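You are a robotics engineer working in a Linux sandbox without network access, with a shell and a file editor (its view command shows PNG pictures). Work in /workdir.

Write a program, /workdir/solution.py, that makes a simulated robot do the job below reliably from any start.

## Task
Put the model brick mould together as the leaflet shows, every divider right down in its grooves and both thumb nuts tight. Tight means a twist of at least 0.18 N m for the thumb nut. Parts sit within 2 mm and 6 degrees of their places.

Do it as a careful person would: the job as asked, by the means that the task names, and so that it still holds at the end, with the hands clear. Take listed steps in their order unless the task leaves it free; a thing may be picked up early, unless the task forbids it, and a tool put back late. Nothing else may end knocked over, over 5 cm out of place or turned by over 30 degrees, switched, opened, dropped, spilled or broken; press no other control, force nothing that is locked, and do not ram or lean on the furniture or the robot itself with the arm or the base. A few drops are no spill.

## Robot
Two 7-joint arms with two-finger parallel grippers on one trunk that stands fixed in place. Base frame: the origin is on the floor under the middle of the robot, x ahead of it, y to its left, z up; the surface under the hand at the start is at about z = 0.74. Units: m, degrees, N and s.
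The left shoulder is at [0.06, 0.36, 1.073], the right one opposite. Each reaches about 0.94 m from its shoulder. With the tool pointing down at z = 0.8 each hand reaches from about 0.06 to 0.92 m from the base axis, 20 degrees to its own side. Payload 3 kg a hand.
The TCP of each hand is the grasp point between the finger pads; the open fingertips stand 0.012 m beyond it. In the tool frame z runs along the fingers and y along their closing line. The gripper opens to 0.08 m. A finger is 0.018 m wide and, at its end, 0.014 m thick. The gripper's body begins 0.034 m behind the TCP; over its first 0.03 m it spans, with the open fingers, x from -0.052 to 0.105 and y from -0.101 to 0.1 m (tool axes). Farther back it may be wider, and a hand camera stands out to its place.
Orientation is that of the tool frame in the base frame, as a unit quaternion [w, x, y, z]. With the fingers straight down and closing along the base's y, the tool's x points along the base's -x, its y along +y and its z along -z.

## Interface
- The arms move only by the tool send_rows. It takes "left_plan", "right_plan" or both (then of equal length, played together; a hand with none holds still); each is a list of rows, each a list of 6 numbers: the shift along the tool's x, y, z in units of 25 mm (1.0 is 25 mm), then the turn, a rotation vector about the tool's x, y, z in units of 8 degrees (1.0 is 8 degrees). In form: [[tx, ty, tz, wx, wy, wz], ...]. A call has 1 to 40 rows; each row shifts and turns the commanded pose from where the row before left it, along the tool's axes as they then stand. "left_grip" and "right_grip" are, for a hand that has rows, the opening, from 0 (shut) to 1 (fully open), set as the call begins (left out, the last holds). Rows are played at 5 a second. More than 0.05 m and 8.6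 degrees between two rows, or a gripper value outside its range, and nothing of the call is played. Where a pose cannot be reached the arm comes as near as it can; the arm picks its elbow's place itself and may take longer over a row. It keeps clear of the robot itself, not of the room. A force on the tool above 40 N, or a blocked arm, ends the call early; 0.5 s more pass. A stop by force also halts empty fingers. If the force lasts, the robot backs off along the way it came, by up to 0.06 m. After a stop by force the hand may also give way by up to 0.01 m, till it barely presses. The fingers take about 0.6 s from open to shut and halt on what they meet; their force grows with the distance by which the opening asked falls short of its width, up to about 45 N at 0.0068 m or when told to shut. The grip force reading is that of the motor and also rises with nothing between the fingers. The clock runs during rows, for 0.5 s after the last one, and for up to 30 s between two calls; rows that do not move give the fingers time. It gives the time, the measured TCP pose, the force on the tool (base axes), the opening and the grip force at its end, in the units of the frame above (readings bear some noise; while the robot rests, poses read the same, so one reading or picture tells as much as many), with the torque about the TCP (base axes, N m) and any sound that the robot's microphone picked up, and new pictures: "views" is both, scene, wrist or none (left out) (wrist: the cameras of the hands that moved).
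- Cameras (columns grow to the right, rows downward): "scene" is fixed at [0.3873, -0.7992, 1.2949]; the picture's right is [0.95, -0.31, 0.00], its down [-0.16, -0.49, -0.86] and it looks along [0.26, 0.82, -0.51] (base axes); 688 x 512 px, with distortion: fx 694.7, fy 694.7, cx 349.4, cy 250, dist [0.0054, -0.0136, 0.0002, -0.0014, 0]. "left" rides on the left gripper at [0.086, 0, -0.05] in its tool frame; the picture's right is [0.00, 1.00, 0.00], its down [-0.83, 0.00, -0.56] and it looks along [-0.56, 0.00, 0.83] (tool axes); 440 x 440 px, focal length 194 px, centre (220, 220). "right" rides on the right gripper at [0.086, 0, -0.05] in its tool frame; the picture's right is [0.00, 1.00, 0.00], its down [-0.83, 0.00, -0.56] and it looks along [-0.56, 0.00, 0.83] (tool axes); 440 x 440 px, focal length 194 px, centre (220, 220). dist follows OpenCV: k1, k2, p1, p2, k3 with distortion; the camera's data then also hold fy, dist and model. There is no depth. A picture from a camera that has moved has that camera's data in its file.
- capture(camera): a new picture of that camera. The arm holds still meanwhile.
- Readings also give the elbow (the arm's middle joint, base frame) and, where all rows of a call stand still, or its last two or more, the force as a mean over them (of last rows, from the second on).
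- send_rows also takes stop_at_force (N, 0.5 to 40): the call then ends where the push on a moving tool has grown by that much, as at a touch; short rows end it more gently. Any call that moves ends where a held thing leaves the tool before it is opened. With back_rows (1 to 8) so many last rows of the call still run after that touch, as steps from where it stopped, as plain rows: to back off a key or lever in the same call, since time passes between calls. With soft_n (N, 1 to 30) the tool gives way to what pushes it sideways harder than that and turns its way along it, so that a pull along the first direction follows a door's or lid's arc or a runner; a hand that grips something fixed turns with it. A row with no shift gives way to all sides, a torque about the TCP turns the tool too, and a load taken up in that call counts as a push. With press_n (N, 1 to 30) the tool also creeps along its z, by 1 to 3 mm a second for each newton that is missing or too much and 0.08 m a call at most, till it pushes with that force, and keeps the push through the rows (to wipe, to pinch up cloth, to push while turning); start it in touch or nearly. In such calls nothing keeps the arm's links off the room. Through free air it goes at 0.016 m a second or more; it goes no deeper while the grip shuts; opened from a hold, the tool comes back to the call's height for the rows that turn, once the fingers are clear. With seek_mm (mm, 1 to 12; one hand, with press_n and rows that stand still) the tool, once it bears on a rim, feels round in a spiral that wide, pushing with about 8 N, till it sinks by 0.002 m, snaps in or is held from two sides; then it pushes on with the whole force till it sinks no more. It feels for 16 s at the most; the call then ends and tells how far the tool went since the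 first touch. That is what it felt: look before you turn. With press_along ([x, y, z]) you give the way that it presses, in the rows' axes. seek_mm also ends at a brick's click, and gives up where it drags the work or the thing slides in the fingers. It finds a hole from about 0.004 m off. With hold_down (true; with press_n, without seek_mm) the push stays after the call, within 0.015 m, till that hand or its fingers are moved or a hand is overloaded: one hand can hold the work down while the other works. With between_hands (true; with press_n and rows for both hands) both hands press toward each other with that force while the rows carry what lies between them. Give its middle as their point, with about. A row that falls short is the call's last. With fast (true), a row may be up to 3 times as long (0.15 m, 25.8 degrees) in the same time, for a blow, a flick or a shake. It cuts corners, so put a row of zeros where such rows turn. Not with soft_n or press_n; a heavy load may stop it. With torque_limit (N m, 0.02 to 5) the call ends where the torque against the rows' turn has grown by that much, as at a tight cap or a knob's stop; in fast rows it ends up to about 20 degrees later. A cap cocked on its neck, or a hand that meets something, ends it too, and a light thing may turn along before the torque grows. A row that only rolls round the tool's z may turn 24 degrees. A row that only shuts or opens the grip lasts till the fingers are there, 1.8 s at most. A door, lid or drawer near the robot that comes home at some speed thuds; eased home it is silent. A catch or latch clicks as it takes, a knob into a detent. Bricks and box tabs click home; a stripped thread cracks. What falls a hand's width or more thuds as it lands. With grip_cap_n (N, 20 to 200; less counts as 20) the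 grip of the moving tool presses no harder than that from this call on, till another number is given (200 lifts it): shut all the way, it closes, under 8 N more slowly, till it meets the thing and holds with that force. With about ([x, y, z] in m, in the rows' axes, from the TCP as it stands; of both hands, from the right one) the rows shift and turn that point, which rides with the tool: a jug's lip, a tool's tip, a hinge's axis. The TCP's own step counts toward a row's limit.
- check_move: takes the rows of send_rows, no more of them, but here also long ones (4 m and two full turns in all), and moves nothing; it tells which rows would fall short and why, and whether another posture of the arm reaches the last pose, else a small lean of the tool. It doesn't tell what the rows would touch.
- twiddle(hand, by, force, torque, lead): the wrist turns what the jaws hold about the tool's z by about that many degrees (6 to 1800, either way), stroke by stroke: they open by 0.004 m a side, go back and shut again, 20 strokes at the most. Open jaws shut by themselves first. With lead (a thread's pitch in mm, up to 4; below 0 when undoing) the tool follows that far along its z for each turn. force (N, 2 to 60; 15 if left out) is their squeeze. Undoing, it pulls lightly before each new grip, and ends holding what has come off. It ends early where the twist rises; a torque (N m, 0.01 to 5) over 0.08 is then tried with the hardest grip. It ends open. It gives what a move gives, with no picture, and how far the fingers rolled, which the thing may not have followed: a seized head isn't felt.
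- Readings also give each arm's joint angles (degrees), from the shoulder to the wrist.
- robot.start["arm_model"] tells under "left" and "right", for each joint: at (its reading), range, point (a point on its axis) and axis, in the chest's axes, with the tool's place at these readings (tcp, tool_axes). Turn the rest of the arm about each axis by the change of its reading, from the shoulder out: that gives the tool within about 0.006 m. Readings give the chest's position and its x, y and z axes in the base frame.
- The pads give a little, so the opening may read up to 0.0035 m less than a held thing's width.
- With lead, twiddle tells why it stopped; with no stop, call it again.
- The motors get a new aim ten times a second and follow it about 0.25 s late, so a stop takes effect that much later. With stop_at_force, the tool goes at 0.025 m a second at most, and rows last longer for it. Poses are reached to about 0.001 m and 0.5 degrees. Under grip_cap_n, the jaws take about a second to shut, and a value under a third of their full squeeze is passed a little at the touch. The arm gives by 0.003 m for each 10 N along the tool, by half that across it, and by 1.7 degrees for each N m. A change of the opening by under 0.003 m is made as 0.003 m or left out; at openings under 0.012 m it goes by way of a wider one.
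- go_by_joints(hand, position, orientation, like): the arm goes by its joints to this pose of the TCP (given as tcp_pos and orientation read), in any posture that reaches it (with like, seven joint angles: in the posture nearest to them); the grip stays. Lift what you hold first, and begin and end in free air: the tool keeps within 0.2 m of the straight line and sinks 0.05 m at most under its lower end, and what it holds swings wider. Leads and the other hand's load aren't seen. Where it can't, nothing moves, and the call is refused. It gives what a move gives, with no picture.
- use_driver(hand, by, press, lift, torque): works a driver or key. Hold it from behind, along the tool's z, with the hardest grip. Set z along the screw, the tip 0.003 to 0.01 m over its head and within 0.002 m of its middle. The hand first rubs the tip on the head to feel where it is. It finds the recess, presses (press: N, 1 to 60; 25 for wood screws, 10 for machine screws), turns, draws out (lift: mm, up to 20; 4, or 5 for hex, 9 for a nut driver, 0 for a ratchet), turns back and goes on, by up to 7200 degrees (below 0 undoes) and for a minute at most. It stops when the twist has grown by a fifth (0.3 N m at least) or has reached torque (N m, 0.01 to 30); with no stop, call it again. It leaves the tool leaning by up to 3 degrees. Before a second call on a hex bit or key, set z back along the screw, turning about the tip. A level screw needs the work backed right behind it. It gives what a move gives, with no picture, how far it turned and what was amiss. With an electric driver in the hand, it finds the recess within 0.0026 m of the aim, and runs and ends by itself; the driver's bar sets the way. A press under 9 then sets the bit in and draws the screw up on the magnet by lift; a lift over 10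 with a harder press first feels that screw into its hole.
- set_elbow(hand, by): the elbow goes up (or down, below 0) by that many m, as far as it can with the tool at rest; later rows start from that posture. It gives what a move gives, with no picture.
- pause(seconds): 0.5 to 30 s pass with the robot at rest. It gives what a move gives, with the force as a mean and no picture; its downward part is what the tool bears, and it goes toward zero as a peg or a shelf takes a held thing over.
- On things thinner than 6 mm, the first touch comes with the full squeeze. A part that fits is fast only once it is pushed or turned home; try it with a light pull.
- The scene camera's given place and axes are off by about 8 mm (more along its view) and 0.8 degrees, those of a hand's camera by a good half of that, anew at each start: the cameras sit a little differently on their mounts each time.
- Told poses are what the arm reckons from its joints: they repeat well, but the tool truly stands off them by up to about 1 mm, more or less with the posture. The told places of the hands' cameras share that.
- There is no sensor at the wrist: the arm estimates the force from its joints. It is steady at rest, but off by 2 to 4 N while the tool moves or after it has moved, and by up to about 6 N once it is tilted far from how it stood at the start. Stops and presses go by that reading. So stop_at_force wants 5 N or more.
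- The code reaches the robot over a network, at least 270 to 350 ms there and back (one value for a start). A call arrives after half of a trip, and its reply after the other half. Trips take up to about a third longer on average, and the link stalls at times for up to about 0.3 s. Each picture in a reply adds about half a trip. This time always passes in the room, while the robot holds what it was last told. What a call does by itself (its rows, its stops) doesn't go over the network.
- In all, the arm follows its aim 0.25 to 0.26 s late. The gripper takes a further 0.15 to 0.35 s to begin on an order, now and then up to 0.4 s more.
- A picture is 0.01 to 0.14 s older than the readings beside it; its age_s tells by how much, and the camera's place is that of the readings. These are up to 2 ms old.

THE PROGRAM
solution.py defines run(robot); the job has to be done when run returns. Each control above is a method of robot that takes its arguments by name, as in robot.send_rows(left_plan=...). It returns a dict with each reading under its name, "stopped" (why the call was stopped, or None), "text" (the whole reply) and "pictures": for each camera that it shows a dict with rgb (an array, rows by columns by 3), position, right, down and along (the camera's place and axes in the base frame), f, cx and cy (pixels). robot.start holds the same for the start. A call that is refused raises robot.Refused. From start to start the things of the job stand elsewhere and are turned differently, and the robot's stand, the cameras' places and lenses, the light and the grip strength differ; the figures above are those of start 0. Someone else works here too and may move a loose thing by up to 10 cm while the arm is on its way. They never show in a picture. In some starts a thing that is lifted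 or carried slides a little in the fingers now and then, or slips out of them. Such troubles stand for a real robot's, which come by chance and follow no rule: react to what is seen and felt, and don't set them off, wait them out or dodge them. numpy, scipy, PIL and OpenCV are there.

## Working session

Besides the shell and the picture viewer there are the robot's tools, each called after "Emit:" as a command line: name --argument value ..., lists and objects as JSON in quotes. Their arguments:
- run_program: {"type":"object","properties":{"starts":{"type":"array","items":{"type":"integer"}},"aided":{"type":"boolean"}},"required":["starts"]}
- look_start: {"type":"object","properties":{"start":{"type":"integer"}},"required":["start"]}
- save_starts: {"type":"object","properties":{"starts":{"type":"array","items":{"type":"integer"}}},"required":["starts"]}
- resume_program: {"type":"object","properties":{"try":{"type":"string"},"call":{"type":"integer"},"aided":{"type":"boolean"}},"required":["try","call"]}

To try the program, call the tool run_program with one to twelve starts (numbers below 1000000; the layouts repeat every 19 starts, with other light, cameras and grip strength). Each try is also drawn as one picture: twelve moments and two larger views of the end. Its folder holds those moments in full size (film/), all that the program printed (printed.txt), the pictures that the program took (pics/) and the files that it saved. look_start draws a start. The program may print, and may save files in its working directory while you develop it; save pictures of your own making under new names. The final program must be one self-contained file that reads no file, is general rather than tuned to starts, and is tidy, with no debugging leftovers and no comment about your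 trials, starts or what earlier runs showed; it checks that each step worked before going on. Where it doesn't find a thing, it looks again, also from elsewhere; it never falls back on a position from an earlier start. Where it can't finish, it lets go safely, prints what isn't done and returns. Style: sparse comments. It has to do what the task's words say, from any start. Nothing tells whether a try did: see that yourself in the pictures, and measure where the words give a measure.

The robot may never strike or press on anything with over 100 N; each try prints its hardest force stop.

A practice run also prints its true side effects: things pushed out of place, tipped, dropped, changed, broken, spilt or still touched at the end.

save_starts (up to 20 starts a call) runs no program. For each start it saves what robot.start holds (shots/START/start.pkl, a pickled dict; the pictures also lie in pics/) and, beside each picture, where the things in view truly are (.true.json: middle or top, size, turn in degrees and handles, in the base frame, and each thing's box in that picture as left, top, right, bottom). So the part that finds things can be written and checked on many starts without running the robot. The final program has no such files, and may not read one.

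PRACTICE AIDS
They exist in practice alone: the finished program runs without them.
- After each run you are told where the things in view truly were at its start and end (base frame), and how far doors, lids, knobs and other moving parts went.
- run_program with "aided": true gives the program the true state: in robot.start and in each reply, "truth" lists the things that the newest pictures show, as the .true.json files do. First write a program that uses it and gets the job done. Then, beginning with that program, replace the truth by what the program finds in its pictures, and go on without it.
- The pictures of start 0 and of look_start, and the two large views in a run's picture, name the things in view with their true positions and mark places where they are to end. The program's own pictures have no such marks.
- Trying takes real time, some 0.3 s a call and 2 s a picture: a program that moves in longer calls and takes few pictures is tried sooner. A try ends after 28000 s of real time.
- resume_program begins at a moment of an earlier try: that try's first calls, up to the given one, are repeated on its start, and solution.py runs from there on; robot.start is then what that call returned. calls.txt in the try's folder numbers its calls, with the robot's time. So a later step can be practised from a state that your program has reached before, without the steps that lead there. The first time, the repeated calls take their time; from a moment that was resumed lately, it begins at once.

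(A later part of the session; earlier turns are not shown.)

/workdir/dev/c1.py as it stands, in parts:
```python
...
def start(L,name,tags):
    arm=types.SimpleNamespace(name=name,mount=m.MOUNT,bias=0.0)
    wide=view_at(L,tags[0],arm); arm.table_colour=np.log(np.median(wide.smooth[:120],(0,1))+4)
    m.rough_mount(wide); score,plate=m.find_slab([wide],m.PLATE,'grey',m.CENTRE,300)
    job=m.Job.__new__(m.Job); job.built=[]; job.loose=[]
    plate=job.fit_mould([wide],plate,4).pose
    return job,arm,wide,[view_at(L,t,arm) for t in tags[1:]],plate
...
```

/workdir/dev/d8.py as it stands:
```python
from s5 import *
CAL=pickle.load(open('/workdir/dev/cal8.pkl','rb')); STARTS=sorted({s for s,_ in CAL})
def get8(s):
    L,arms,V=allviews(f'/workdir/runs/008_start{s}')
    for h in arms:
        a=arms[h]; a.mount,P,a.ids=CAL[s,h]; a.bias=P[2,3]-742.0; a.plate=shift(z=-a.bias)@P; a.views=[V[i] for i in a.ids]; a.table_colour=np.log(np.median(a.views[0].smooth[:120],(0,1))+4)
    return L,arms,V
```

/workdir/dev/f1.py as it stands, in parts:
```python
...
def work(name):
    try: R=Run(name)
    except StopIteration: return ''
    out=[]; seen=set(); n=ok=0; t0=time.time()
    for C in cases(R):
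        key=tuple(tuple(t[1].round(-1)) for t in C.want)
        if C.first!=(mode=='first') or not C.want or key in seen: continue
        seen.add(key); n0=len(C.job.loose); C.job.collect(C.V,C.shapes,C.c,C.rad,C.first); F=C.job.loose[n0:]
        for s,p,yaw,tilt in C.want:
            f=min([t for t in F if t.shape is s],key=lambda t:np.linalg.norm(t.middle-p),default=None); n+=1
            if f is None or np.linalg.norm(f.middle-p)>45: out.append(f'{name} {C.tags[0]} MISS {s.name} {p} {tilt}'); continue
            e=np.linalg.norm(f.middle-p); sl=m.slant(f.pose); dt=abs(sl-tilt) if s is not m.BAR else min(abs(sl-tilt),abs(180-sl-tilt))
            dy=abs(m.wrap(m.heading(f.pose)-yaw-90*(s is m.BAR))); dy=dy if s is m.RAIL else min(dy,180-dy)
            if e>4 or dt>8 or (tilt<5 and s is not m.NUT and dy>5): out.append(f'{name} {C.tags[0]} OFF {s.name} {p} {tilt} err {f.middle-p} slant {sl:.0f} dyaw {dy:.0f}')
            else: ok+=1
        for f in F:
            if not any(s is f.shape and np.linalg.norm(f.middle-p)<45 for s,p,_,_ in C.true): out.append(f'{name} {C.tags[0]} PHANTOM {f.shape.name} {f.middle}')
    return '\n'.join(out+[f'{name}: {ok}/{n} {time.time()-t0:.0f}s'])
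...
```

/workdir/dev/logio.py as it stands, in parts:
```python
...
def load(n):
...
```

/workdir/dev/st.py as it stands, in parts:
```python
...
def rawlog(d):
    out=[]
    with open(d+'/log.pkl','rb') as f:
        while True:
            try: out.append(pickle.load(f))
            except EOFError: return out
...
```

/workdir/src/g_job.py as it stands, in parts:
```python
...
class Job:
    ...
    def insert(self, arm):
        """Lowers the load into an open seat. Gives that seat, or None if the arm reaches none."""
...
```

```bash
cd /workdir/dev; export OMP_NUM_THREADS=1 OPENBLAS_NUM_THREADS=1; time python3 f1.py first '01[123]_*' 2>&1 | tail -50
```

```text
011_start19: 12/12 18s
011_start20: 12/12 17s
011_start22: 12/12 19s
011_start26: 12/12 16s
011_start27: 12/12 17s
011_start29: 6/6 9s
multiprocessing.pool.RemoteTraceback: 
"""
Traceback (most recent call last):
  File "/workdir/dev/f1.py", line 7, in work
    try: R=Run(name)
           ~~~^^^^^^
  File "/workdir/dev/sn.py", line 37, in init
    s.d='/workdir/runs/'+name; s.name=name; s.L=rawlog(s.d); s.snaps=[pseudo(s.d)]; s.only_first=True
                                                                      ~~~~~~^^^^^
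  File "/workdir/dev/sn.py", line 25, in pseudo
    S=states(d); txt=open(d+'/dbg.txt').read(); num=lambda s:[float(x) for x in re.findall(r'-?\d+\.?\d*',s)]
  File "/workdir/dev/st.py", line 20, in states
    with open(d+'/state.pkl','rb') as f:
         ~~~~^^^^^^^^^^^^^^^^^^^^^
FileNotFoundError: [Errno 2] No such file or directory: '/workdir/runs/011_start31/state.pkl'
"""

The above exception was the direct cause of the following exception:

Traceback (most recent call last):
  File "/workdir/dev/f1.py", line 25, in <module>
    for r in P.imap(work,names): print(r,flush=True)
             ~~~~~~^^^^^^^^^^^^
FileNotFoundError: [Errno 2] No such file or directory: '/workdir/runs/011_start31/state.pkl'
real	0m52.843s
user	1m39.964s
sys	0m2.175s
```

```bash
cd /workdir/dev; export OMP_NUM_THREADS=1 OPENBLAS_NUM_THREADS=1; sed -i 's/except StopIteration: return/except (StopIteration,FileNotFoundError): return/' f1.py; time python3 f1.py first '011_start3*' '01[23]_*' 2>&1 | tail -50; time python3 f1.py search '013_*' 2>&1 | tail -50
```

```text
011_start35: 12/12 17s
012_start21: 11/11 18s
012_start22: 12/12 22s
012_start23: 12/12 20s
012_start24: 12/12 20s
012_start25: 12/12 20s
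012_start29: 12/12 18s
012_start31: 12/12 20s
012_start35: 12/12 21s
013_start40: 11/11 21s
013_start41: 12/12 23s
013_start42: 12/12 23s
013_start43: 12/12 18s
013_start44: 12/12 17s
013_start45: 12/12 19s
013_start40: 3/3 38s
013_start41 2697 MISS nut [464.  31. 758.] 66
013_start41: 9/10 75s
013_start42: 5/5 50s
013_start43 176 MISS spine [654. -47. 772.] 0
013_start43: 0/1 11s
013_start44 304 MISS rail [705.  49. 770.] 179
013_start44 304 MISS rail [699.  55. 799.] 1
013_start44: 4/6 46s
013_start45 47 MISS spine [665.   1. 772.] 0
013_start45: 0/1 12s
real	2m41.188s
user	4m36.355s
sys	0m5.497s

real	2m14.637s
user	3m36.931s
sys	0m3.021s
```

```bash
cd /workdir; grep -n "cannot meet" -B14 runs/013_*/dbg.txt | cut -c1-230 | head -60; grep -c "^meet" runs/01[123]_*/dbg.txt | grep -v ":0"; cat dev/st6.py dev/s7.py | head -70
```

```text
runs/013_start43/dbg.txt-40-check left every row is in reach
runs/013_start43/dbg.txt-41-check right right hand would fall short: row 34, 35 (row 34: joint 5, 6 at its end (1 is at the shoulder); short by 0.009 m and 6.0 degrees; no clear posture reac
runs/013_start43/dbg.txt-42-check left every row is in reach
runs/013_start43/dbg.txt-43-check right right hand would fall short: row 23, 24, 25, 26, 27 (row 23: joint 2, 5 at its end (1 is at the shoulder); short by 0.017 m and 6.0 degrees; no clear 
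runs/013_start43/dbg.txt-44-check left every row is in reach
runs/013_start43/dbg.txt-45-check right right hand would fall short: row 23, 24, 25, 26, 27, 28, 29, 30 (row 23: joint 2, 5 at its end (1 is at the shoulder); short by 0.015 m and 6.0 degree
runs/013_start43/dbg.txt-46-check left every row is in reach
runs/013_start43/dbg.txt-47-check right right hand would fall short: row 22, 23, 24, 25 (row 22: joint 2, 5 at its end (1 is at the shoulder); short by 0.019 m and 6.0 degrees; no clear post
runs/013_start43/dbg.txt-48-check left every row is in reach
runs/013_start43/dbg.txt-49-check right right hand would fall short: row 22, 23, 24, 25, 26, 27, 28, 29, 30, 31, 32 (row 22: joint 5 at its end (1 is at the shoulder); short by 0.011 m and 5
runs/013_start43/dbg.txt-50-check left every row is in reach
runs/013_start43/dbg.txt-51-check right right hand would fall short: row 25, 26, 27, 28, 29, 30, 31, 32, 33, 34, 35 (row 25: joint 5 at its end (1 is at the shoulder); short by 0.011 m and 5
runs/013_start43/dbg.txt-52-check left left hand would fall short: row 16, 17, 18, 19, 20, 21, 22, 23 (row 16: joint 5 at its end (1 is at the shoulder); short by 0.004 m and 5.0 degrees; a
runs/013_start43/dbg.txt-53-check left left hand would fall short: row 15, 16, 17, 18, 19, 20, 21 (row 15: joint 2, 5 at its end (1 is at the shoulder); short by 0.003 m and 5.0 degrees; an
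runs/013_start43/dbg.txt:54:!! the hands cannot meet
--
runs/013_start43/dbg.txt-70-check left every row is in reach
runs/013_start43/dbg.txt-71-check right right hand would fall short: row 34, 35 (row 34: joint 5, 6 at its end (1 is at the shoulder); short by 0.009 m and 6.0 degrees; no clear posture reac
runs/013_start43/dbg.txt-72-check left every row is in reach
runs/013_start43/dbg.txt-73-check right right hand would fall short: row 22, 23, 24, 25, 26, 27, 28, 29, 30, 31, 32 (row 22: joint 5 at its end (1 is at the shoulder); short by 0.011 m and 5
runs/013_start43/dbg.txt-74-check left every row is in reach
runs/013_start43/dbg.txt-75-check right right hand would fall short: row 25, 26, 27, 28, 29, 30, 31, 32, 33, 34, 35 (row 25: joint 5 at its end (1 is at the shoulder); short by 0.01 m and 5.
runs/013_start43/dbg.txt-76-check left every row is in reach
runs/013_start43/dbg.txt-77-check right right hand would fall short: row 23, 24, 25, 26, 27, 28, 29, 30 (row 23: joint 2, 5 at its end (1 is at the shoulder); short by 0.015 m and 6.0 degree
runs/013_start43/dbg.txt-78-check left every row is in reach
runs/013_start43/dbg.txt-79-check right right hand would fall short: row 23, 24, 25, 26, 27 (row 23: joint 2, 5 at its end (1 is at the shoulder); short by 0.017 m and 6.0 degrees; no clear 
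runs/013_start43/dbg.txt-80-check left every row is in reach
runs/013_start43/dbg.txt-81-check right right hand would fall short: row 22, 23, 24, 25 (row 22: joint 2, 5 at its end (1 is at the shoulder); short by 0.019 m and 6.0 degrees; no clear post
runs/013_start43/dbg.txt-82-check left left hand would fall short: row 15, 16, 17, 18, 19, 20, 21 (row 15: joint 2, 5 at its end (1 is at the shoulder); short by 0.003 m and 6.0 degrees; an
runs/013_start43/dbg.txt-83-check left left hand would fall short: row 14, 15, 16, 17, 18 (row 14: joint 2, 5 at its end (1 is at the shoulder); short by 0.004 m and 5.0 degrees; another po
runs/013_start43/dbg.txt:84:!! the hands cannot meet
--
runs/013_start43/dbg.txt-100-check left every row is in reach
runs/013_start43/dbg.txt-101-check right right hand would fall short: row 34, 35 (row 34: joint 5, 6 at its end (1 is at the shoulder); short by 0.009 m and 6.0 degrees; no clear posture reac
runs/013_start43/dbg.txt-102-check left every row is in reach
runs/013_start43/dbg.txt-103-check right right hand would fall short: row 23, 24, 25, 26, 27, 28, 29, 30 (row 23: joint 2, 5 at its end (1 is at the shoulder); short by 0.015 m and 6.0 degree
runs/013_start43/dbg.txt-104-check left every row is in reach
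runs/013_start43/dbg.txt-105-check right right hand would fall short: row 23, 24, 25, 26, 27 (row 23: joint 2, 5 at its end (1 is at the shoulder); short by 0.017 m and 6.0 degrees; no clear 
runs/013_start43/dbg.txt-106-check left every row is in reach
runs/013_start43/dbg.txt-107-check right right hand would fall short: row 22, 23, 24, 25, 26, 27, 28, 29, 30, 31, 32 (row 22: joint 5 at its end (1 is at the shoulder); short by 0.011 m and 5
runs/013_start43/dbg.txt-108-check left every row is in reach
runs/013_start43/dbg.txt-109-check right right hand would fall short: row 22, 23, 24, 25 (row 22: joint 2, 5 at its end (1 is at the shoulder); short by 0.018 m and 6.0 degrees; no clear post
runs/013_start43/dbg.txt-110-check left every row is in reach
runs/013_start43/dbg.txt-111-check right right hand would fall short: row 25, 26, 27, 28, 29, 30, 31, 32, 33, 34, 35 (row 25: joint 5 at its end (1 is at the shoulder); short by 0.011 m and 5
runs/013_start43/dbg.txt-112-check left left hand would fall short: row 16, 17, 18, 19, 20, 21, 22, 23 (row 16: joint 5 at its end (1 is at the shoulder); short by 0.004 m and 5.0 degrees; a
runs/013_start43/dbg.txt-113-check left left hand would fall short: row 15, 16, 17, 18, 19, 20, 21 (row 15: joint 2, 5 at its end (1 is at the shoulder); short by 0.002 m and 5.0 degrees; an
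runs/013_start43/dbg.txt:114:!! the hands cannot meet
runs/012_start21/dbg.txt:1
runs/013_start40/dbg.txt:1
runs/013_start41/dbg.txt:3
runs/013_start42/dbg.txt:1
runs/013_start44/dbg.txt:2
from st import *
import collections,itertools
m.note=lambda *a:None
D=[]
for d in RUNS:
    seen=collections.Counter()
    for s in states(d):
        if s.kind=='both' and len(s.views)==2:
            key=(s.shape,s.arm,round(s.grasp[0],3)); seen[key]+=1
            if seen[key]<=(2 if s.shape!='divider' else 1): D.append((s,*revive(s)))
def load_fit(job,arm,v,sig):
    pose,pivot=v.hand@m.inv(arm.grasp.hold),m.shift(*m.apply(v.hand,[0,0,6]))@m.turn('z',m.heading(v.hand))@m.turn('x',180)
    v.load=[]; f=m.align([v],[(arm.load.shape,np.eye(4))],pose,job.mould(),pivot,sig); v.load=[(arm.load.shape,m.inv(v.hand)@f.pose)]
    return f,m.untwist(m.inv(pivot)@f.pose@m.inv(pose)@pivot)
def rel(v,plate,shape,pose):
    o=m.versus(v,plate,shape,pose); sg=np.sign(v.hand[:3,0]@plate[:3,0]); return o[3]*[sg,sg,1]
if __name__=='__main__':
  for sw in eval(sys.argv[1]):
    m.SWELL=sw
    P=[]
    for s,job,arm,V in D:
        V[1].load=V[0].load; P.append(job.fit_mould(V,job.plate,2.5).pose)
    for sig in eval(sys.argv[2]):
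        acc=collections.defaultdict(list)
        for (s,job,arm,V),p in zip(D,P):
            f,dv=load_fit(job,arm,V[1],sig); acc[s.shape].append(np.r_[rel(V[1],p,arm.load.shape,f.pose),dv[[0,2,4]],f.quality*10])
        print(sw,sig)
        for sh,a in acc.items(): print('   %-8s'%sh,len(a),'rel',np.mean(a,0)[:3],np.std(a,0)[:3],' dx dz pitch',np.mean(a,0)[3:6],np.std(a,0)[3:6],'q',np.min(a,0)[6:])
from d8 import *
names={id(PLATE):'plate',id(SPINE):'spine',id(DIVIDER):'div',id(RAIL):'rail',id(BAR):'bar',id(NUT):'nut'}
uu=np.stack(np.meshgrid(np.arange(440),np.arange(440)),-1).reshape(-1,2).astype(float)
data={}; ims=[]
for s in STARTS:
    L,arms,V=get8(s); items=truth_items(L[0][2]['truth'])
    bs=[t for t in L[0][2]['truth'] if 'board' in t['name']]
    for h,a in arms.items():
        for v in a.views[5:8]:
            eye=v.camera[:3,3]; G=v.ground(uu,740); free=v.sees(G).reshape(440,440); free=cv2.erode(free.astype(np.uint8),np.ones((7,7)))>0
            lab=np.full((440,440),'',object); lab[((G[:,0]>400)&(G[:,0]<850)&(abs(G[:,1])<550)).reshape(440,440)]='table'
            sil=lambda B,T: hidden(apply(inv(T),eye),apply(inv(T),G),B).reshape(440,440).astype(np.uint8)
            for nm,B,T in [('wood',np.array([box(290,250,0,8)]),upright(b['centre'][0]*1000,b['centre'][1]*1000,740,b['yaw'])) for b in bs]+[(names[id(S)],S.boxes[S.boxes[:,1,2]>12] if S is SPINE else S.boxes,T) for S,T in items]:
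                if nm in('spine','div'): B=B.copy(); B[:,0,2]=np.maximum(B[:,0,2],11)
                k=sil(B,T); lab[cv2.dilate(k,np.ones((5,5) if nm!='wood' else (41,41)))>0]=''; lab[cv2.erode(k,np.ones((3,3) if nm!='wood' else (41,41)))>0]=nm
            f=v.smooth+6; F=np.dstack([np.log(f[...,0]/f[...,1]),np.log(f[...,2]/f[...,1]),np.log(f[...,1])])
            for nm in list(names.values())+['table','wood']:
                k=(lab==nm)&free
                if k.any(): data.setdefault((s,h),{}).setdefault(nm,[]).append(F[k][::max(1,k.sum()//3000)])
            if s in(0,10) and len(ims)<8 and v is not a.views[5]: ims.append(v.rgb)
data={k:{n:np.concatenate(x) for n,x in d.items()} for k,d in data.items()}
pickle.dump(data,open('dev/col8.pkl','wb')); grid(ims,4)
W=np.full((700,1400,3),255,np.uint8); col=dict(plate=(120,120,120),spine=(0,200,200),div=(230,200,0),rail=(0,0,255),bar=(0,0,0),nut=(255,0,0),table=(0,170,0),wood=(150,90,30))
for k,d in data.items():
    t=np.median(d['table'],0)
    for n,x in d.items():
        for u,w,l in x[::max(1,len(x)//150)]-t:
            cv2.circle(W,(int(350+u*350),int(250-w*250)),1,col[n],-1); cv2.circle(W,(int(700+400+w*180),int(200-l*160)),1,col[n],-1)
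for g in np.arange(-2,2.1,.5): cv2.putText(W,'%.1f'%g,(int(350+g*350),690),0,.4,(0,0,0)); cv2.putText(W,'%.1f'%g,(0,int(250-g*250)),0,.4,(0,0,0)); cv2.putText(W,'%.1f'%g,(int(1100+g*180),690),0,.4,(0,0,0)); cv2.putText(W,'%.1f'%g,(705,int(200-g*160)),0,.4,(0,0,0))
grid([W],1,'m2.png')
print(np.array([np.median(d['table'],0) for d in data.values()]).T); print(np.array([np.median(d['wood'],0)-np.median(d['table'],0) for d in data.values()]).T)
```

```bash
cd /workdir; python3 - <<'E'
import pickle,pprint
d=pickle.load(open('shots/0/start.pkl','rb'))
pprint.pprint(d['arm_model'],width=200,compact=True)
print([k for k in d])
E
cat dev/joints.py; cat dev/st.py
```

```text
{'left': {'at': [5.55, -4.83, 2.03, 130.17, 0.2, 54.65, 7.49],
          'axis': [[0.0, 0.0, -1.0], [0.0968, 0.9953, 0.0], [0.0839, -0.0082, -0.9964], [0.1318, 0.9913, 0.003], [-0.8089, 0.1058, 0.5784], [0.1298, 0.9915, 0.0002], [-0.0003, -0.0001, 1.0]],
          'point': [[0.06, 0.36, 0.0], [0.06, 0.36, 0.0], [0.0335, 0.3626, 0.3149], [0.115, 0.3517, 0.3218], [0.4729, 0.3046, 0.167], [0.4729, 0.3046, 0.167], [0.5601, 0.2932, 0.0601]],
          'range': [[-164.0, 164.0], [-99.0, 99.0], [-164.0, 164.0], [6.0, 174.0], [-164.0, 164.0], [-33.0, 179.0], [-209.0, 119.0]],
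          'slides': [False, False, False, False, False, False, False],
          'tcp': [0.5602, 0.2932, -0.0399],
          'tool_axes': [[-1.0, -0.0006, -0.0003], [-0.0006, 1.0, 0.0001], [0.0003, 0.0001, -1.0]]},
 'right': {'at': [4.86, 0.4, 1.39, 128.93, -0.03, 50.67, 6.25],
           'axis': [[0.0, 0.0, 1.0], [-0.0848, 0.9964, 0.0], [0.007, 0.0006, 1.0], [-0.109, 0.994, 0.0002], [0.7689, 0.0844, -0.6338], [-0.1093, 0.994, -0.0002], [0.0, -0.0002, -1.0]],
           'point': [[0.06, -0.36, 0.0], [0.06, -0.36, 0.0], [0.0622, -0.3598, 0.316], [0.1442, -0.3508, 0.3154], [0.4914, -0.3127, 0.1358], [0.4914, -0.3127, 0.1358], [0.5789, -0.3031, 0.0288]],
           'range': [[-164.0, 164.0], [-99.0, 99.0], [-164.0, 164.0], [6.0, 174.0], [-164.0, 164.0], [-33.0, 179.0], [-209.0, 119.0]],
           'slides': [False, False, False, False, False, False, False],
           'tcp': [0.5789, -0.3031, -0.0712],
           'tool_axes': [[-1.0, -0.0003, 0.0], [-0.0003, 1.0, -0.0002], [0.0, -0.0002, -1.0]]}}
['stopped', 'text', 'time', 'left_tcp_pos', 'left_orientation', 'left_ft_force', 'left_torque', 'left_finger_gap', 'left_grip_force', 'left_joint angles', 'left_elbow', 'right_tcp_pos', 'right_orientation', 'right_ft_force', 'right_torque', 'right_finger_gap', 'right_grip_force', 'right_joint angles', 'right_elbow', 'chest position', 'chest axes', 'pictures', 'arm_model']
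import sys; sys.path.insert(0,'/workdir/dev')
from st import *
L=rawlog('/workdir/runs/'+sys.argv[1]); h=sys.argv[2]; a,b=int(sys.argv[3]),int(sys.argv[4])
A=m.Arm.__new__(m.Arm); A.name=h; A.side=1 if h=='left' else -1; A.shoulder=np.array([60.,360*A.side,1073]); A.bias=0
np.set_printoptions(precision=0); last=None
for i,(n,k,r) in enumerate(L):
    if a<=i<=b and h+'_tcp_pos' in r and (h+'_plan' in k or k.get('hand')==h):
        A.read(r); q=np.array(r[h+'_joint angles'])
        if last is None or abs(q-last).max()>8: print(i,n[:4],A.posture(A.pose),q,np.array(r[h+'_elbow'])*1000,(r['stopped'] or '')[:40],[x for x in r if 'short' in x]); last=q
import sys; sys.path.insert(0,'/workdir/dev')
from viz import *
m=lib(); np.set_printoptions(precision=1,suppress=True,linewidth=200)
SH={s.name:s for s in m.PARTS}
def rawlog(d):
    out=[]
    with open(d+'/log.pkl','rb') as f:
        while True:
            try: out.append(pickle.load(f))
            except EOFError: return out
def view_at(L,tag,arm,gap=None):
    r=L[tag][2]; (h,p),=r['pictures'].items()
    if gap is None: gap=next(L[i][2][h+'_finger_gap'] for i in range(tag,-1,-1) if h+'_finger_gap' in L[i][2])*1000
    q=next(L[i][2] for i in range(tag,-1,-1) if h+'_tcp_pos' in L[i][2]); w,*xyz=q[h+'_orientation']
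    arm.pose=m.frame(m.Rotation.from_quat([*xyz,w]).as_matrix(),np.array(q[h+'_tcp_pos'])*1000-[0,0,arm.bias]); arm.gap=gap
    if not hasattr(arm,'skew'): arm.skew=np.zeros(6)
    v=m.View(arm,{**p,'rgb':cv2.imdecode(p['rgb'],1)}); v.tag=tag; v.truth=r.get('truth'); return v
def states(d,L=None):
    L=L or rawlog(d); out=[]
    with open(d+'/state.pkl','rb') as f:
        while True:
            try: s=types.SimpleNamespace(**pickle.load(f))
            except EOFError: return out
            s.L=L; s.dir=d; s.start=int(d.split('start')[1]); out.append(s)
def revive(s):
    arm=types.SimpleNamespace(name=s.arm,mount=s.mount,bias=s.bias,skew=getattr(s,'skew',np.zeros(6)),table_colour=s.colour,grasp=m.Grasp(*s.grasp) if s.grasp else None,load=m.Thing(SH[s.shape],s.load) if s.load is not None else None)
    V=[]
    for tag,gap,ld in s.views:
        V.append(view_at(s.L,tag,arm,gap)); V[-1].load=[(SH[n],T) for n,T in ld]
    job=m.Job.__new__(m.Job); job.plate=s.plate; job.built=[(SH[n],T) for n,T in s.built]; job.loose=[m.Thing(SH[n],T) for n,T in s.loose]; job.fixed=[]
    return job,arm,V
m.dump=lambda *a,**k:None
RUNS=sorted(d for d in glob.glob('/workdir/runs/%s_start*'%__import__('os').environ.get('R','012')) if glob.glob(d+'/state.pkl'))
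```

```bash
cd /workdir; grep -h "  stop" runs/01[12]_*/dbg.txt | grep -v "touch\|force" | cut -c1-150 | awk '{print}' | grep "None" | wc -l; grep -h "  stop" runs/01[12]_*/dbg.txt | grep "None" | cut -c1-120 | head -40; cat > dev/j2.py <<'E'
import sys; sys.path.insert(0,'/workdir/dev')
from st import *
np.set_printoptions(precision=0)
for d in sorted(glob.glob('/workdir/runs/01[123]_*')):
    L=rawlog(d)
    for h in('left','right'):
        Q=np.array([r[h+'_joint angles'] for n,k,r in L if h+'_joint angles' in r])
        print(d[-11:],h[0],Q.min(0),Q.max(0),sum(any('short' in x for x in r) for n,k,r in L if n=='send_rows' and h+'_plan' in k))
E
python3 dev/j2.py
```

```text
219
  stop right 246.80 [ 0.4 -0.1 -0.1] [-4.7, -2.0, 5.7] 11.70 None
  stop right 254.30 [ 0.1  0.1 -0.1] [-6.4, -3.7, 9.8] 11.70 None
  stop right 274.70 [ 0.4  0.4 -1.7] [-2.5, -1.8, 7.1] 11.70 None
  stop left 585.40 [-0.1  0.2  0. ] [-0.7, -0.8, 9.8] 73.20 None
  stop left 593.10 [0.8 0.4 0. ] [-0.3, 1.3, 10.0] 73.20 None
  stop left 613.40 [0.3 0.6 0.1] [0.8, -1.6, 8.6] 73.20 None
  stop left 621.20 [0.1 0.5 0. ] [0.4, -0.3, 9.1] 73.20 None
  stop left 641.60 [ 0.5  0.1 -0.1] [1.0, 0.8, 8.3] 73.20 None
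  stop left 649.40 [-0.1  0.8  0. ] [1.9, 2.0, 7.7] 73.20 None
  stop left 670.10 [ 0.2  0.8 -0.2] [-1.1, 1.5, 10.5] 73.20 None
  stop left 677.80 [1.  1.2 0.1] [1.1, 2.9, 9.2] 73.20 None
  stop left 731.10 [ 0.4 -0.4 -4.1] [-4.0, 0.4, 7.7] 73.20 None
  stop left 148.50 [ 0.3  0.4 -0.4] [-4.0, 2.5, 9.4] 3.60 None
  stop left 156.00 [ 0.2 -0.3 -2.1] [-2.7, 2.1, 9.8] 3.60 None
  stop right 226.70 [ 0.2  0.2 -1.6] [-1.8, -0.9, 7.7] 11.50 None
  stop left 140.60 [ 0.1 -0.3  0. ] [-2.8, 3.3, 10.1] 3.60 None
  stop left 148.20 [ 0.  -0.1 -0.1] [-3.6, 4.0, 10.6] 3.60 None
  stop left 168.30 [ 0.2 -0.1 -0.1] [-3.4, 2.5, 10.5] 3.60 None
  stop left 175.90 [0.1 0.1 0. ] [-3.2, 2.2, 9.0] 3.60 None
  stop left 195.90 [ 0.1 -0.1 -0.1] [-3.8, 3.3, 10.4] 3.60 None
  stop left 203.40 [0.1 0.1 0. ] [-3.8, 3.6, 10.5] 3.60 None
  stop left 222.90 [ 0.   0.1 -0.4] [-3.2, 1.8, 9.5] 3.60 None
  stop left 230.40 [0.2 0.2 0. ] [-2.5, 3.8, 9.5] 3.60 None
  stop right 330.20 [0.1 1.3 1.5] [-3.1, -1.4, 8.6] 11.70 None
  stop right 337.70 [-0.1  0.1  0. ] [-2.3, -0.9, 5.3] 11.70 None
  stop right 358.10 [ 0.1  0.1 -0.1] [-4.2, -4.0, 7.9] 11.70 None
  stop right 365.60 [ 0.3  0.2 -2.3] [-2.3, -1.4, 6.5] 11.70 None
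  stop right 386.00 [0.2 1.6 1.9] [0.0, 0.2, 5.6] 11.70 None
  stop right 393.50 [-0.1  0.   0. ] [-3.2, -2.0, 10.1] 11.70 None
  stop left 785.40 [ 0.7  0.8 -0.3] [-0.8, 1.0, 9.1] 73.10 None
  stop left 793.30 [-0.1 -0.   0. ] [-1.3, 0.9, 8.3] 73.10 None
  stop left 814.50 [ 0.8 -0.2  0.3] [-1.7, 1.2, 8.7] 73.10 None
  stop left 822.60 [-0.2  1.  -0.5] [-1.8, 2.7, 9.1] 73.10 None
  stop left 844.00 [0.2 0.5 0. ] [-1.1, 1.2, 10.6] 73.10 None
  stop left 852.00 [0.1 0.8 0. ] [0.6, 2.1, 8.8] 73.10 None
  stop left 872.90 [ 0.8 -0.1 -0.2] [-2.9, -0.1, 9.9] 73.10 None
  stop left 880.80 [ 0.   1.8 -0.1] [-0.2, 2.7, 9.7] 73.10 None
  stop left 933.30 [0.3 0.1 0. ] [-1.7, 2.1, 8.6] 73.10 None
  stop left 941.00 [-0.   0.3  0. ] [-0.2, 1.8, 8.8] 73.10 None
  stop left 961.50 [ 0.5 -0.5  0. ] [-2.2, 2.7, 9.3] 73.10 None
011_start19 l [-136.  -83.  -14.   40.  -53.    4. -200.] [ 35.  66. 144. 153.  84.  76.  96.] 0
011_start19 r [ -40.  -23.  -18.   63.  -52.    6. -109.] [ 41.  64.  53. 154.  15.  66. 115.] 0
011_start20 l [-47. -25. -19.  40. -54.   8. -77.] [ 41.  77.  53. 154.  16.  76.  98.] 0
011_start20 r [ -44.  -23.  -24.   37.  -58.    7. -113.] [ 37.  74.  52. 154.  16.  70. 109.] 0
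011_start22 l [-140.  -22.  -11.   46.  -62.   -1. -199.] [ 30.  81. 123. 154.   6.  72.  94.] 0
011_start22 r [ -37.  -24.  -18.   60.  -52.    6. -109.] [ 44.  65.  52. 154.  15.  65. 115.] 0
011_start26 l [-129.  -76.  -12.   47.  -49.    4. -147.] [ 37.  70. 150. 153.  75.  78. 100.] 0
011_start26 r [-62. -31. -18.  66. -52.   1. -93.] [ 45.  64.  57. 154.  26.  60. 118.] 0
011_start27 l [-133.  -67.  -15.   62.  -55.    5. -206.] [ 33.  71. 142. 153.  73.  71.  93.] 0
011_start27 r [ -38.  -24.  -26.   43.  -53.   10. -107.] [ 39.  76.  52. 154.  18.  65. 114.] 0
011_start29 l [-145.  -23.  -12.   77.  -55.   -0.  -76.] [ 29.  68. 143. 153.  22.  61.  90.] 0
011_start29 r [-36. -23.  -5.  55. -49.  10. -64.] [ 44.  66.  55. 154.   9.  63. 106.] 0
011_start31 l [-138.  -22.  -10.  103.  -74.   -0.  -59.] [ 29.  67. 121. 153.  -1.  61. 100.] 0
011_start31 r [-33. -22.  -5.  84. -32.   8. -51.] [ 44.  58.  51. 153.   5.  56. 104.] 0
011_start35 l [-139.  -22.  -11.   71.  -59.   -1.  -77.] [ 28.  70. 121. 153.  -0.  64.  90.] 0
011_start35 r [-27. -22.  -8.  56. -31.   9. -61.] [ 47.  68.  49. 154.   3.  63. 103.] 0
012_start21 l [-130.  -68.  -39.   62.  -49.    1. -143.] [ 45.  65. 152. 153.  93.  74.  98.] 0
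012_start21 r [-134.  -24.  -20.   47.  -67.    2.  -59.] [ 47.  74. 118. 154.  17.  69. 114.] 0
012_start22 l [-141.  -77.  -11.   47.  -60.   -1. -202.] [ 30.  68. 142. 153.  73.  70.  94.] 0
012_start22 r [ -37.  -23.  -17.   60.  -52.    5. -112.] [ 44.  65.  52. 154.  14.  65. 116.] 0
012_start23 l [-143.  -60.  -10.   78.  -54.    1.  -89.] [ 30.  66. 144. 153.  61.  63.  94.] 0
012_start23 r [-34. -23. -11.  60. -53.   7. -69.] [ 42.  66.  51. 154.  11.  59. 102.] 0
012_start24 l [-63. -31. -11.  63. -55.   5. -62.] [ 36.  72.  55. 153.  27.  68. 101.] 0
012_start24 r [-63. -31. -22.  65. -92.   2. -92.] [ 43.  68.  57. 154.  27.  62. 119.] 0
012_start25 l [-142.  -52.   -8.   47.  -55.    0. -103.] [ 29.  76. 159. 153.  21.  73.  94.] 0
012_start25 r [-50. -26. -24.  56. -44.   8. -66.] [ 47.  71.  52. 153.  17.  64. 113.] 0
012_start29 l [-146.  -75.  -12.   46.  -56.   -0. -206.] [ 29.  67. 144. 153.  74.  71.  91.] 0
012_start29 r [ -36.  -24.  -19.   44.  -60.    9. -118.] [ 44.  73.  50. 154.  15.  76. 115.] 0
012_start31 l [-142.  -26.  -15.   48.  -59.   -0. -199.] [ 29.  78. 125. 153.  19.  71. 112.] 0
012_start31 r [ -33.  -91. -138.   60.  -90.    8.  -84.] [164.  66.  51. 154.  40.  87. 111.] 0
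012_start35 l [-148.  -73.  -11.   48.  -54.   -2. -209.] [ 28.  70. 163. 153.  73.  69.  90.] 0
012_start35 r [-35. -23. -13.  48. -31.   9. -88.] [ 47.  72.  49. 154.  14.  63. 109.] 0
013_start40 l [ -80.   -3.  -14.   63.  -87.    1. -114.] [ 37.  67.  92. 147.   5.  68. 113.] 0
013_start40 r [ -57.  -18.  -27.   50. -163.  -33.  -55.] [ 36.  74.  57. 141.   3.  70. 120.] 0
013_start41 l [ -82.  -86. -130.   48. -121.  -30. -105.] [164.  99.  77. 163.  40.  88. 119.] 0
013_start41 r [-145.  -73. -109.   52.  -62.    7. -201.] [141.  84. 142. 159. 132. 125. 103.] 0
013_start42 l [ -67.  -22.  -32.   45.  -56.    1. -200.] [ 46.  74.  92. 164. 137.  85. 114.] 0
013_start42 r [-145.  -76.   -4.   59.  -72.    7. -146.] [ 40.  70. 140. 158. 101. 124. 103.] 0
013_start43 l [-65. -20.  -5.  63. -61.   4. -77.] [ 39.  70.  74. 160.  24.  67. 103.] 0
013_start43 r [-55. -18. -14.  88. -53.   2. -92.] [ 32.  60.  71. 163.  11.  61. 109.] 0
013_start44 l [ -69.  -99. -139.   67. -107.   -0. -144.] [164.  81.  86. 163.  50.  94. 119.] 0
013_start44 r [-145.  -59.   -3.   60.  -64.    7. -120.] [ 41.  86. 130. 154.  66.  72. 111.] 0
013_start45 l [ -66.  -50. -134.   78.  -50.    4. -103.] [135.  65.  75. 161.  42.  64. 104.] 0
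013_start45 r [ -56.  -64. -133.   87.  -65.    2. -107.] [164.  59.  77. 163.  41.  72. 119.] 0
```

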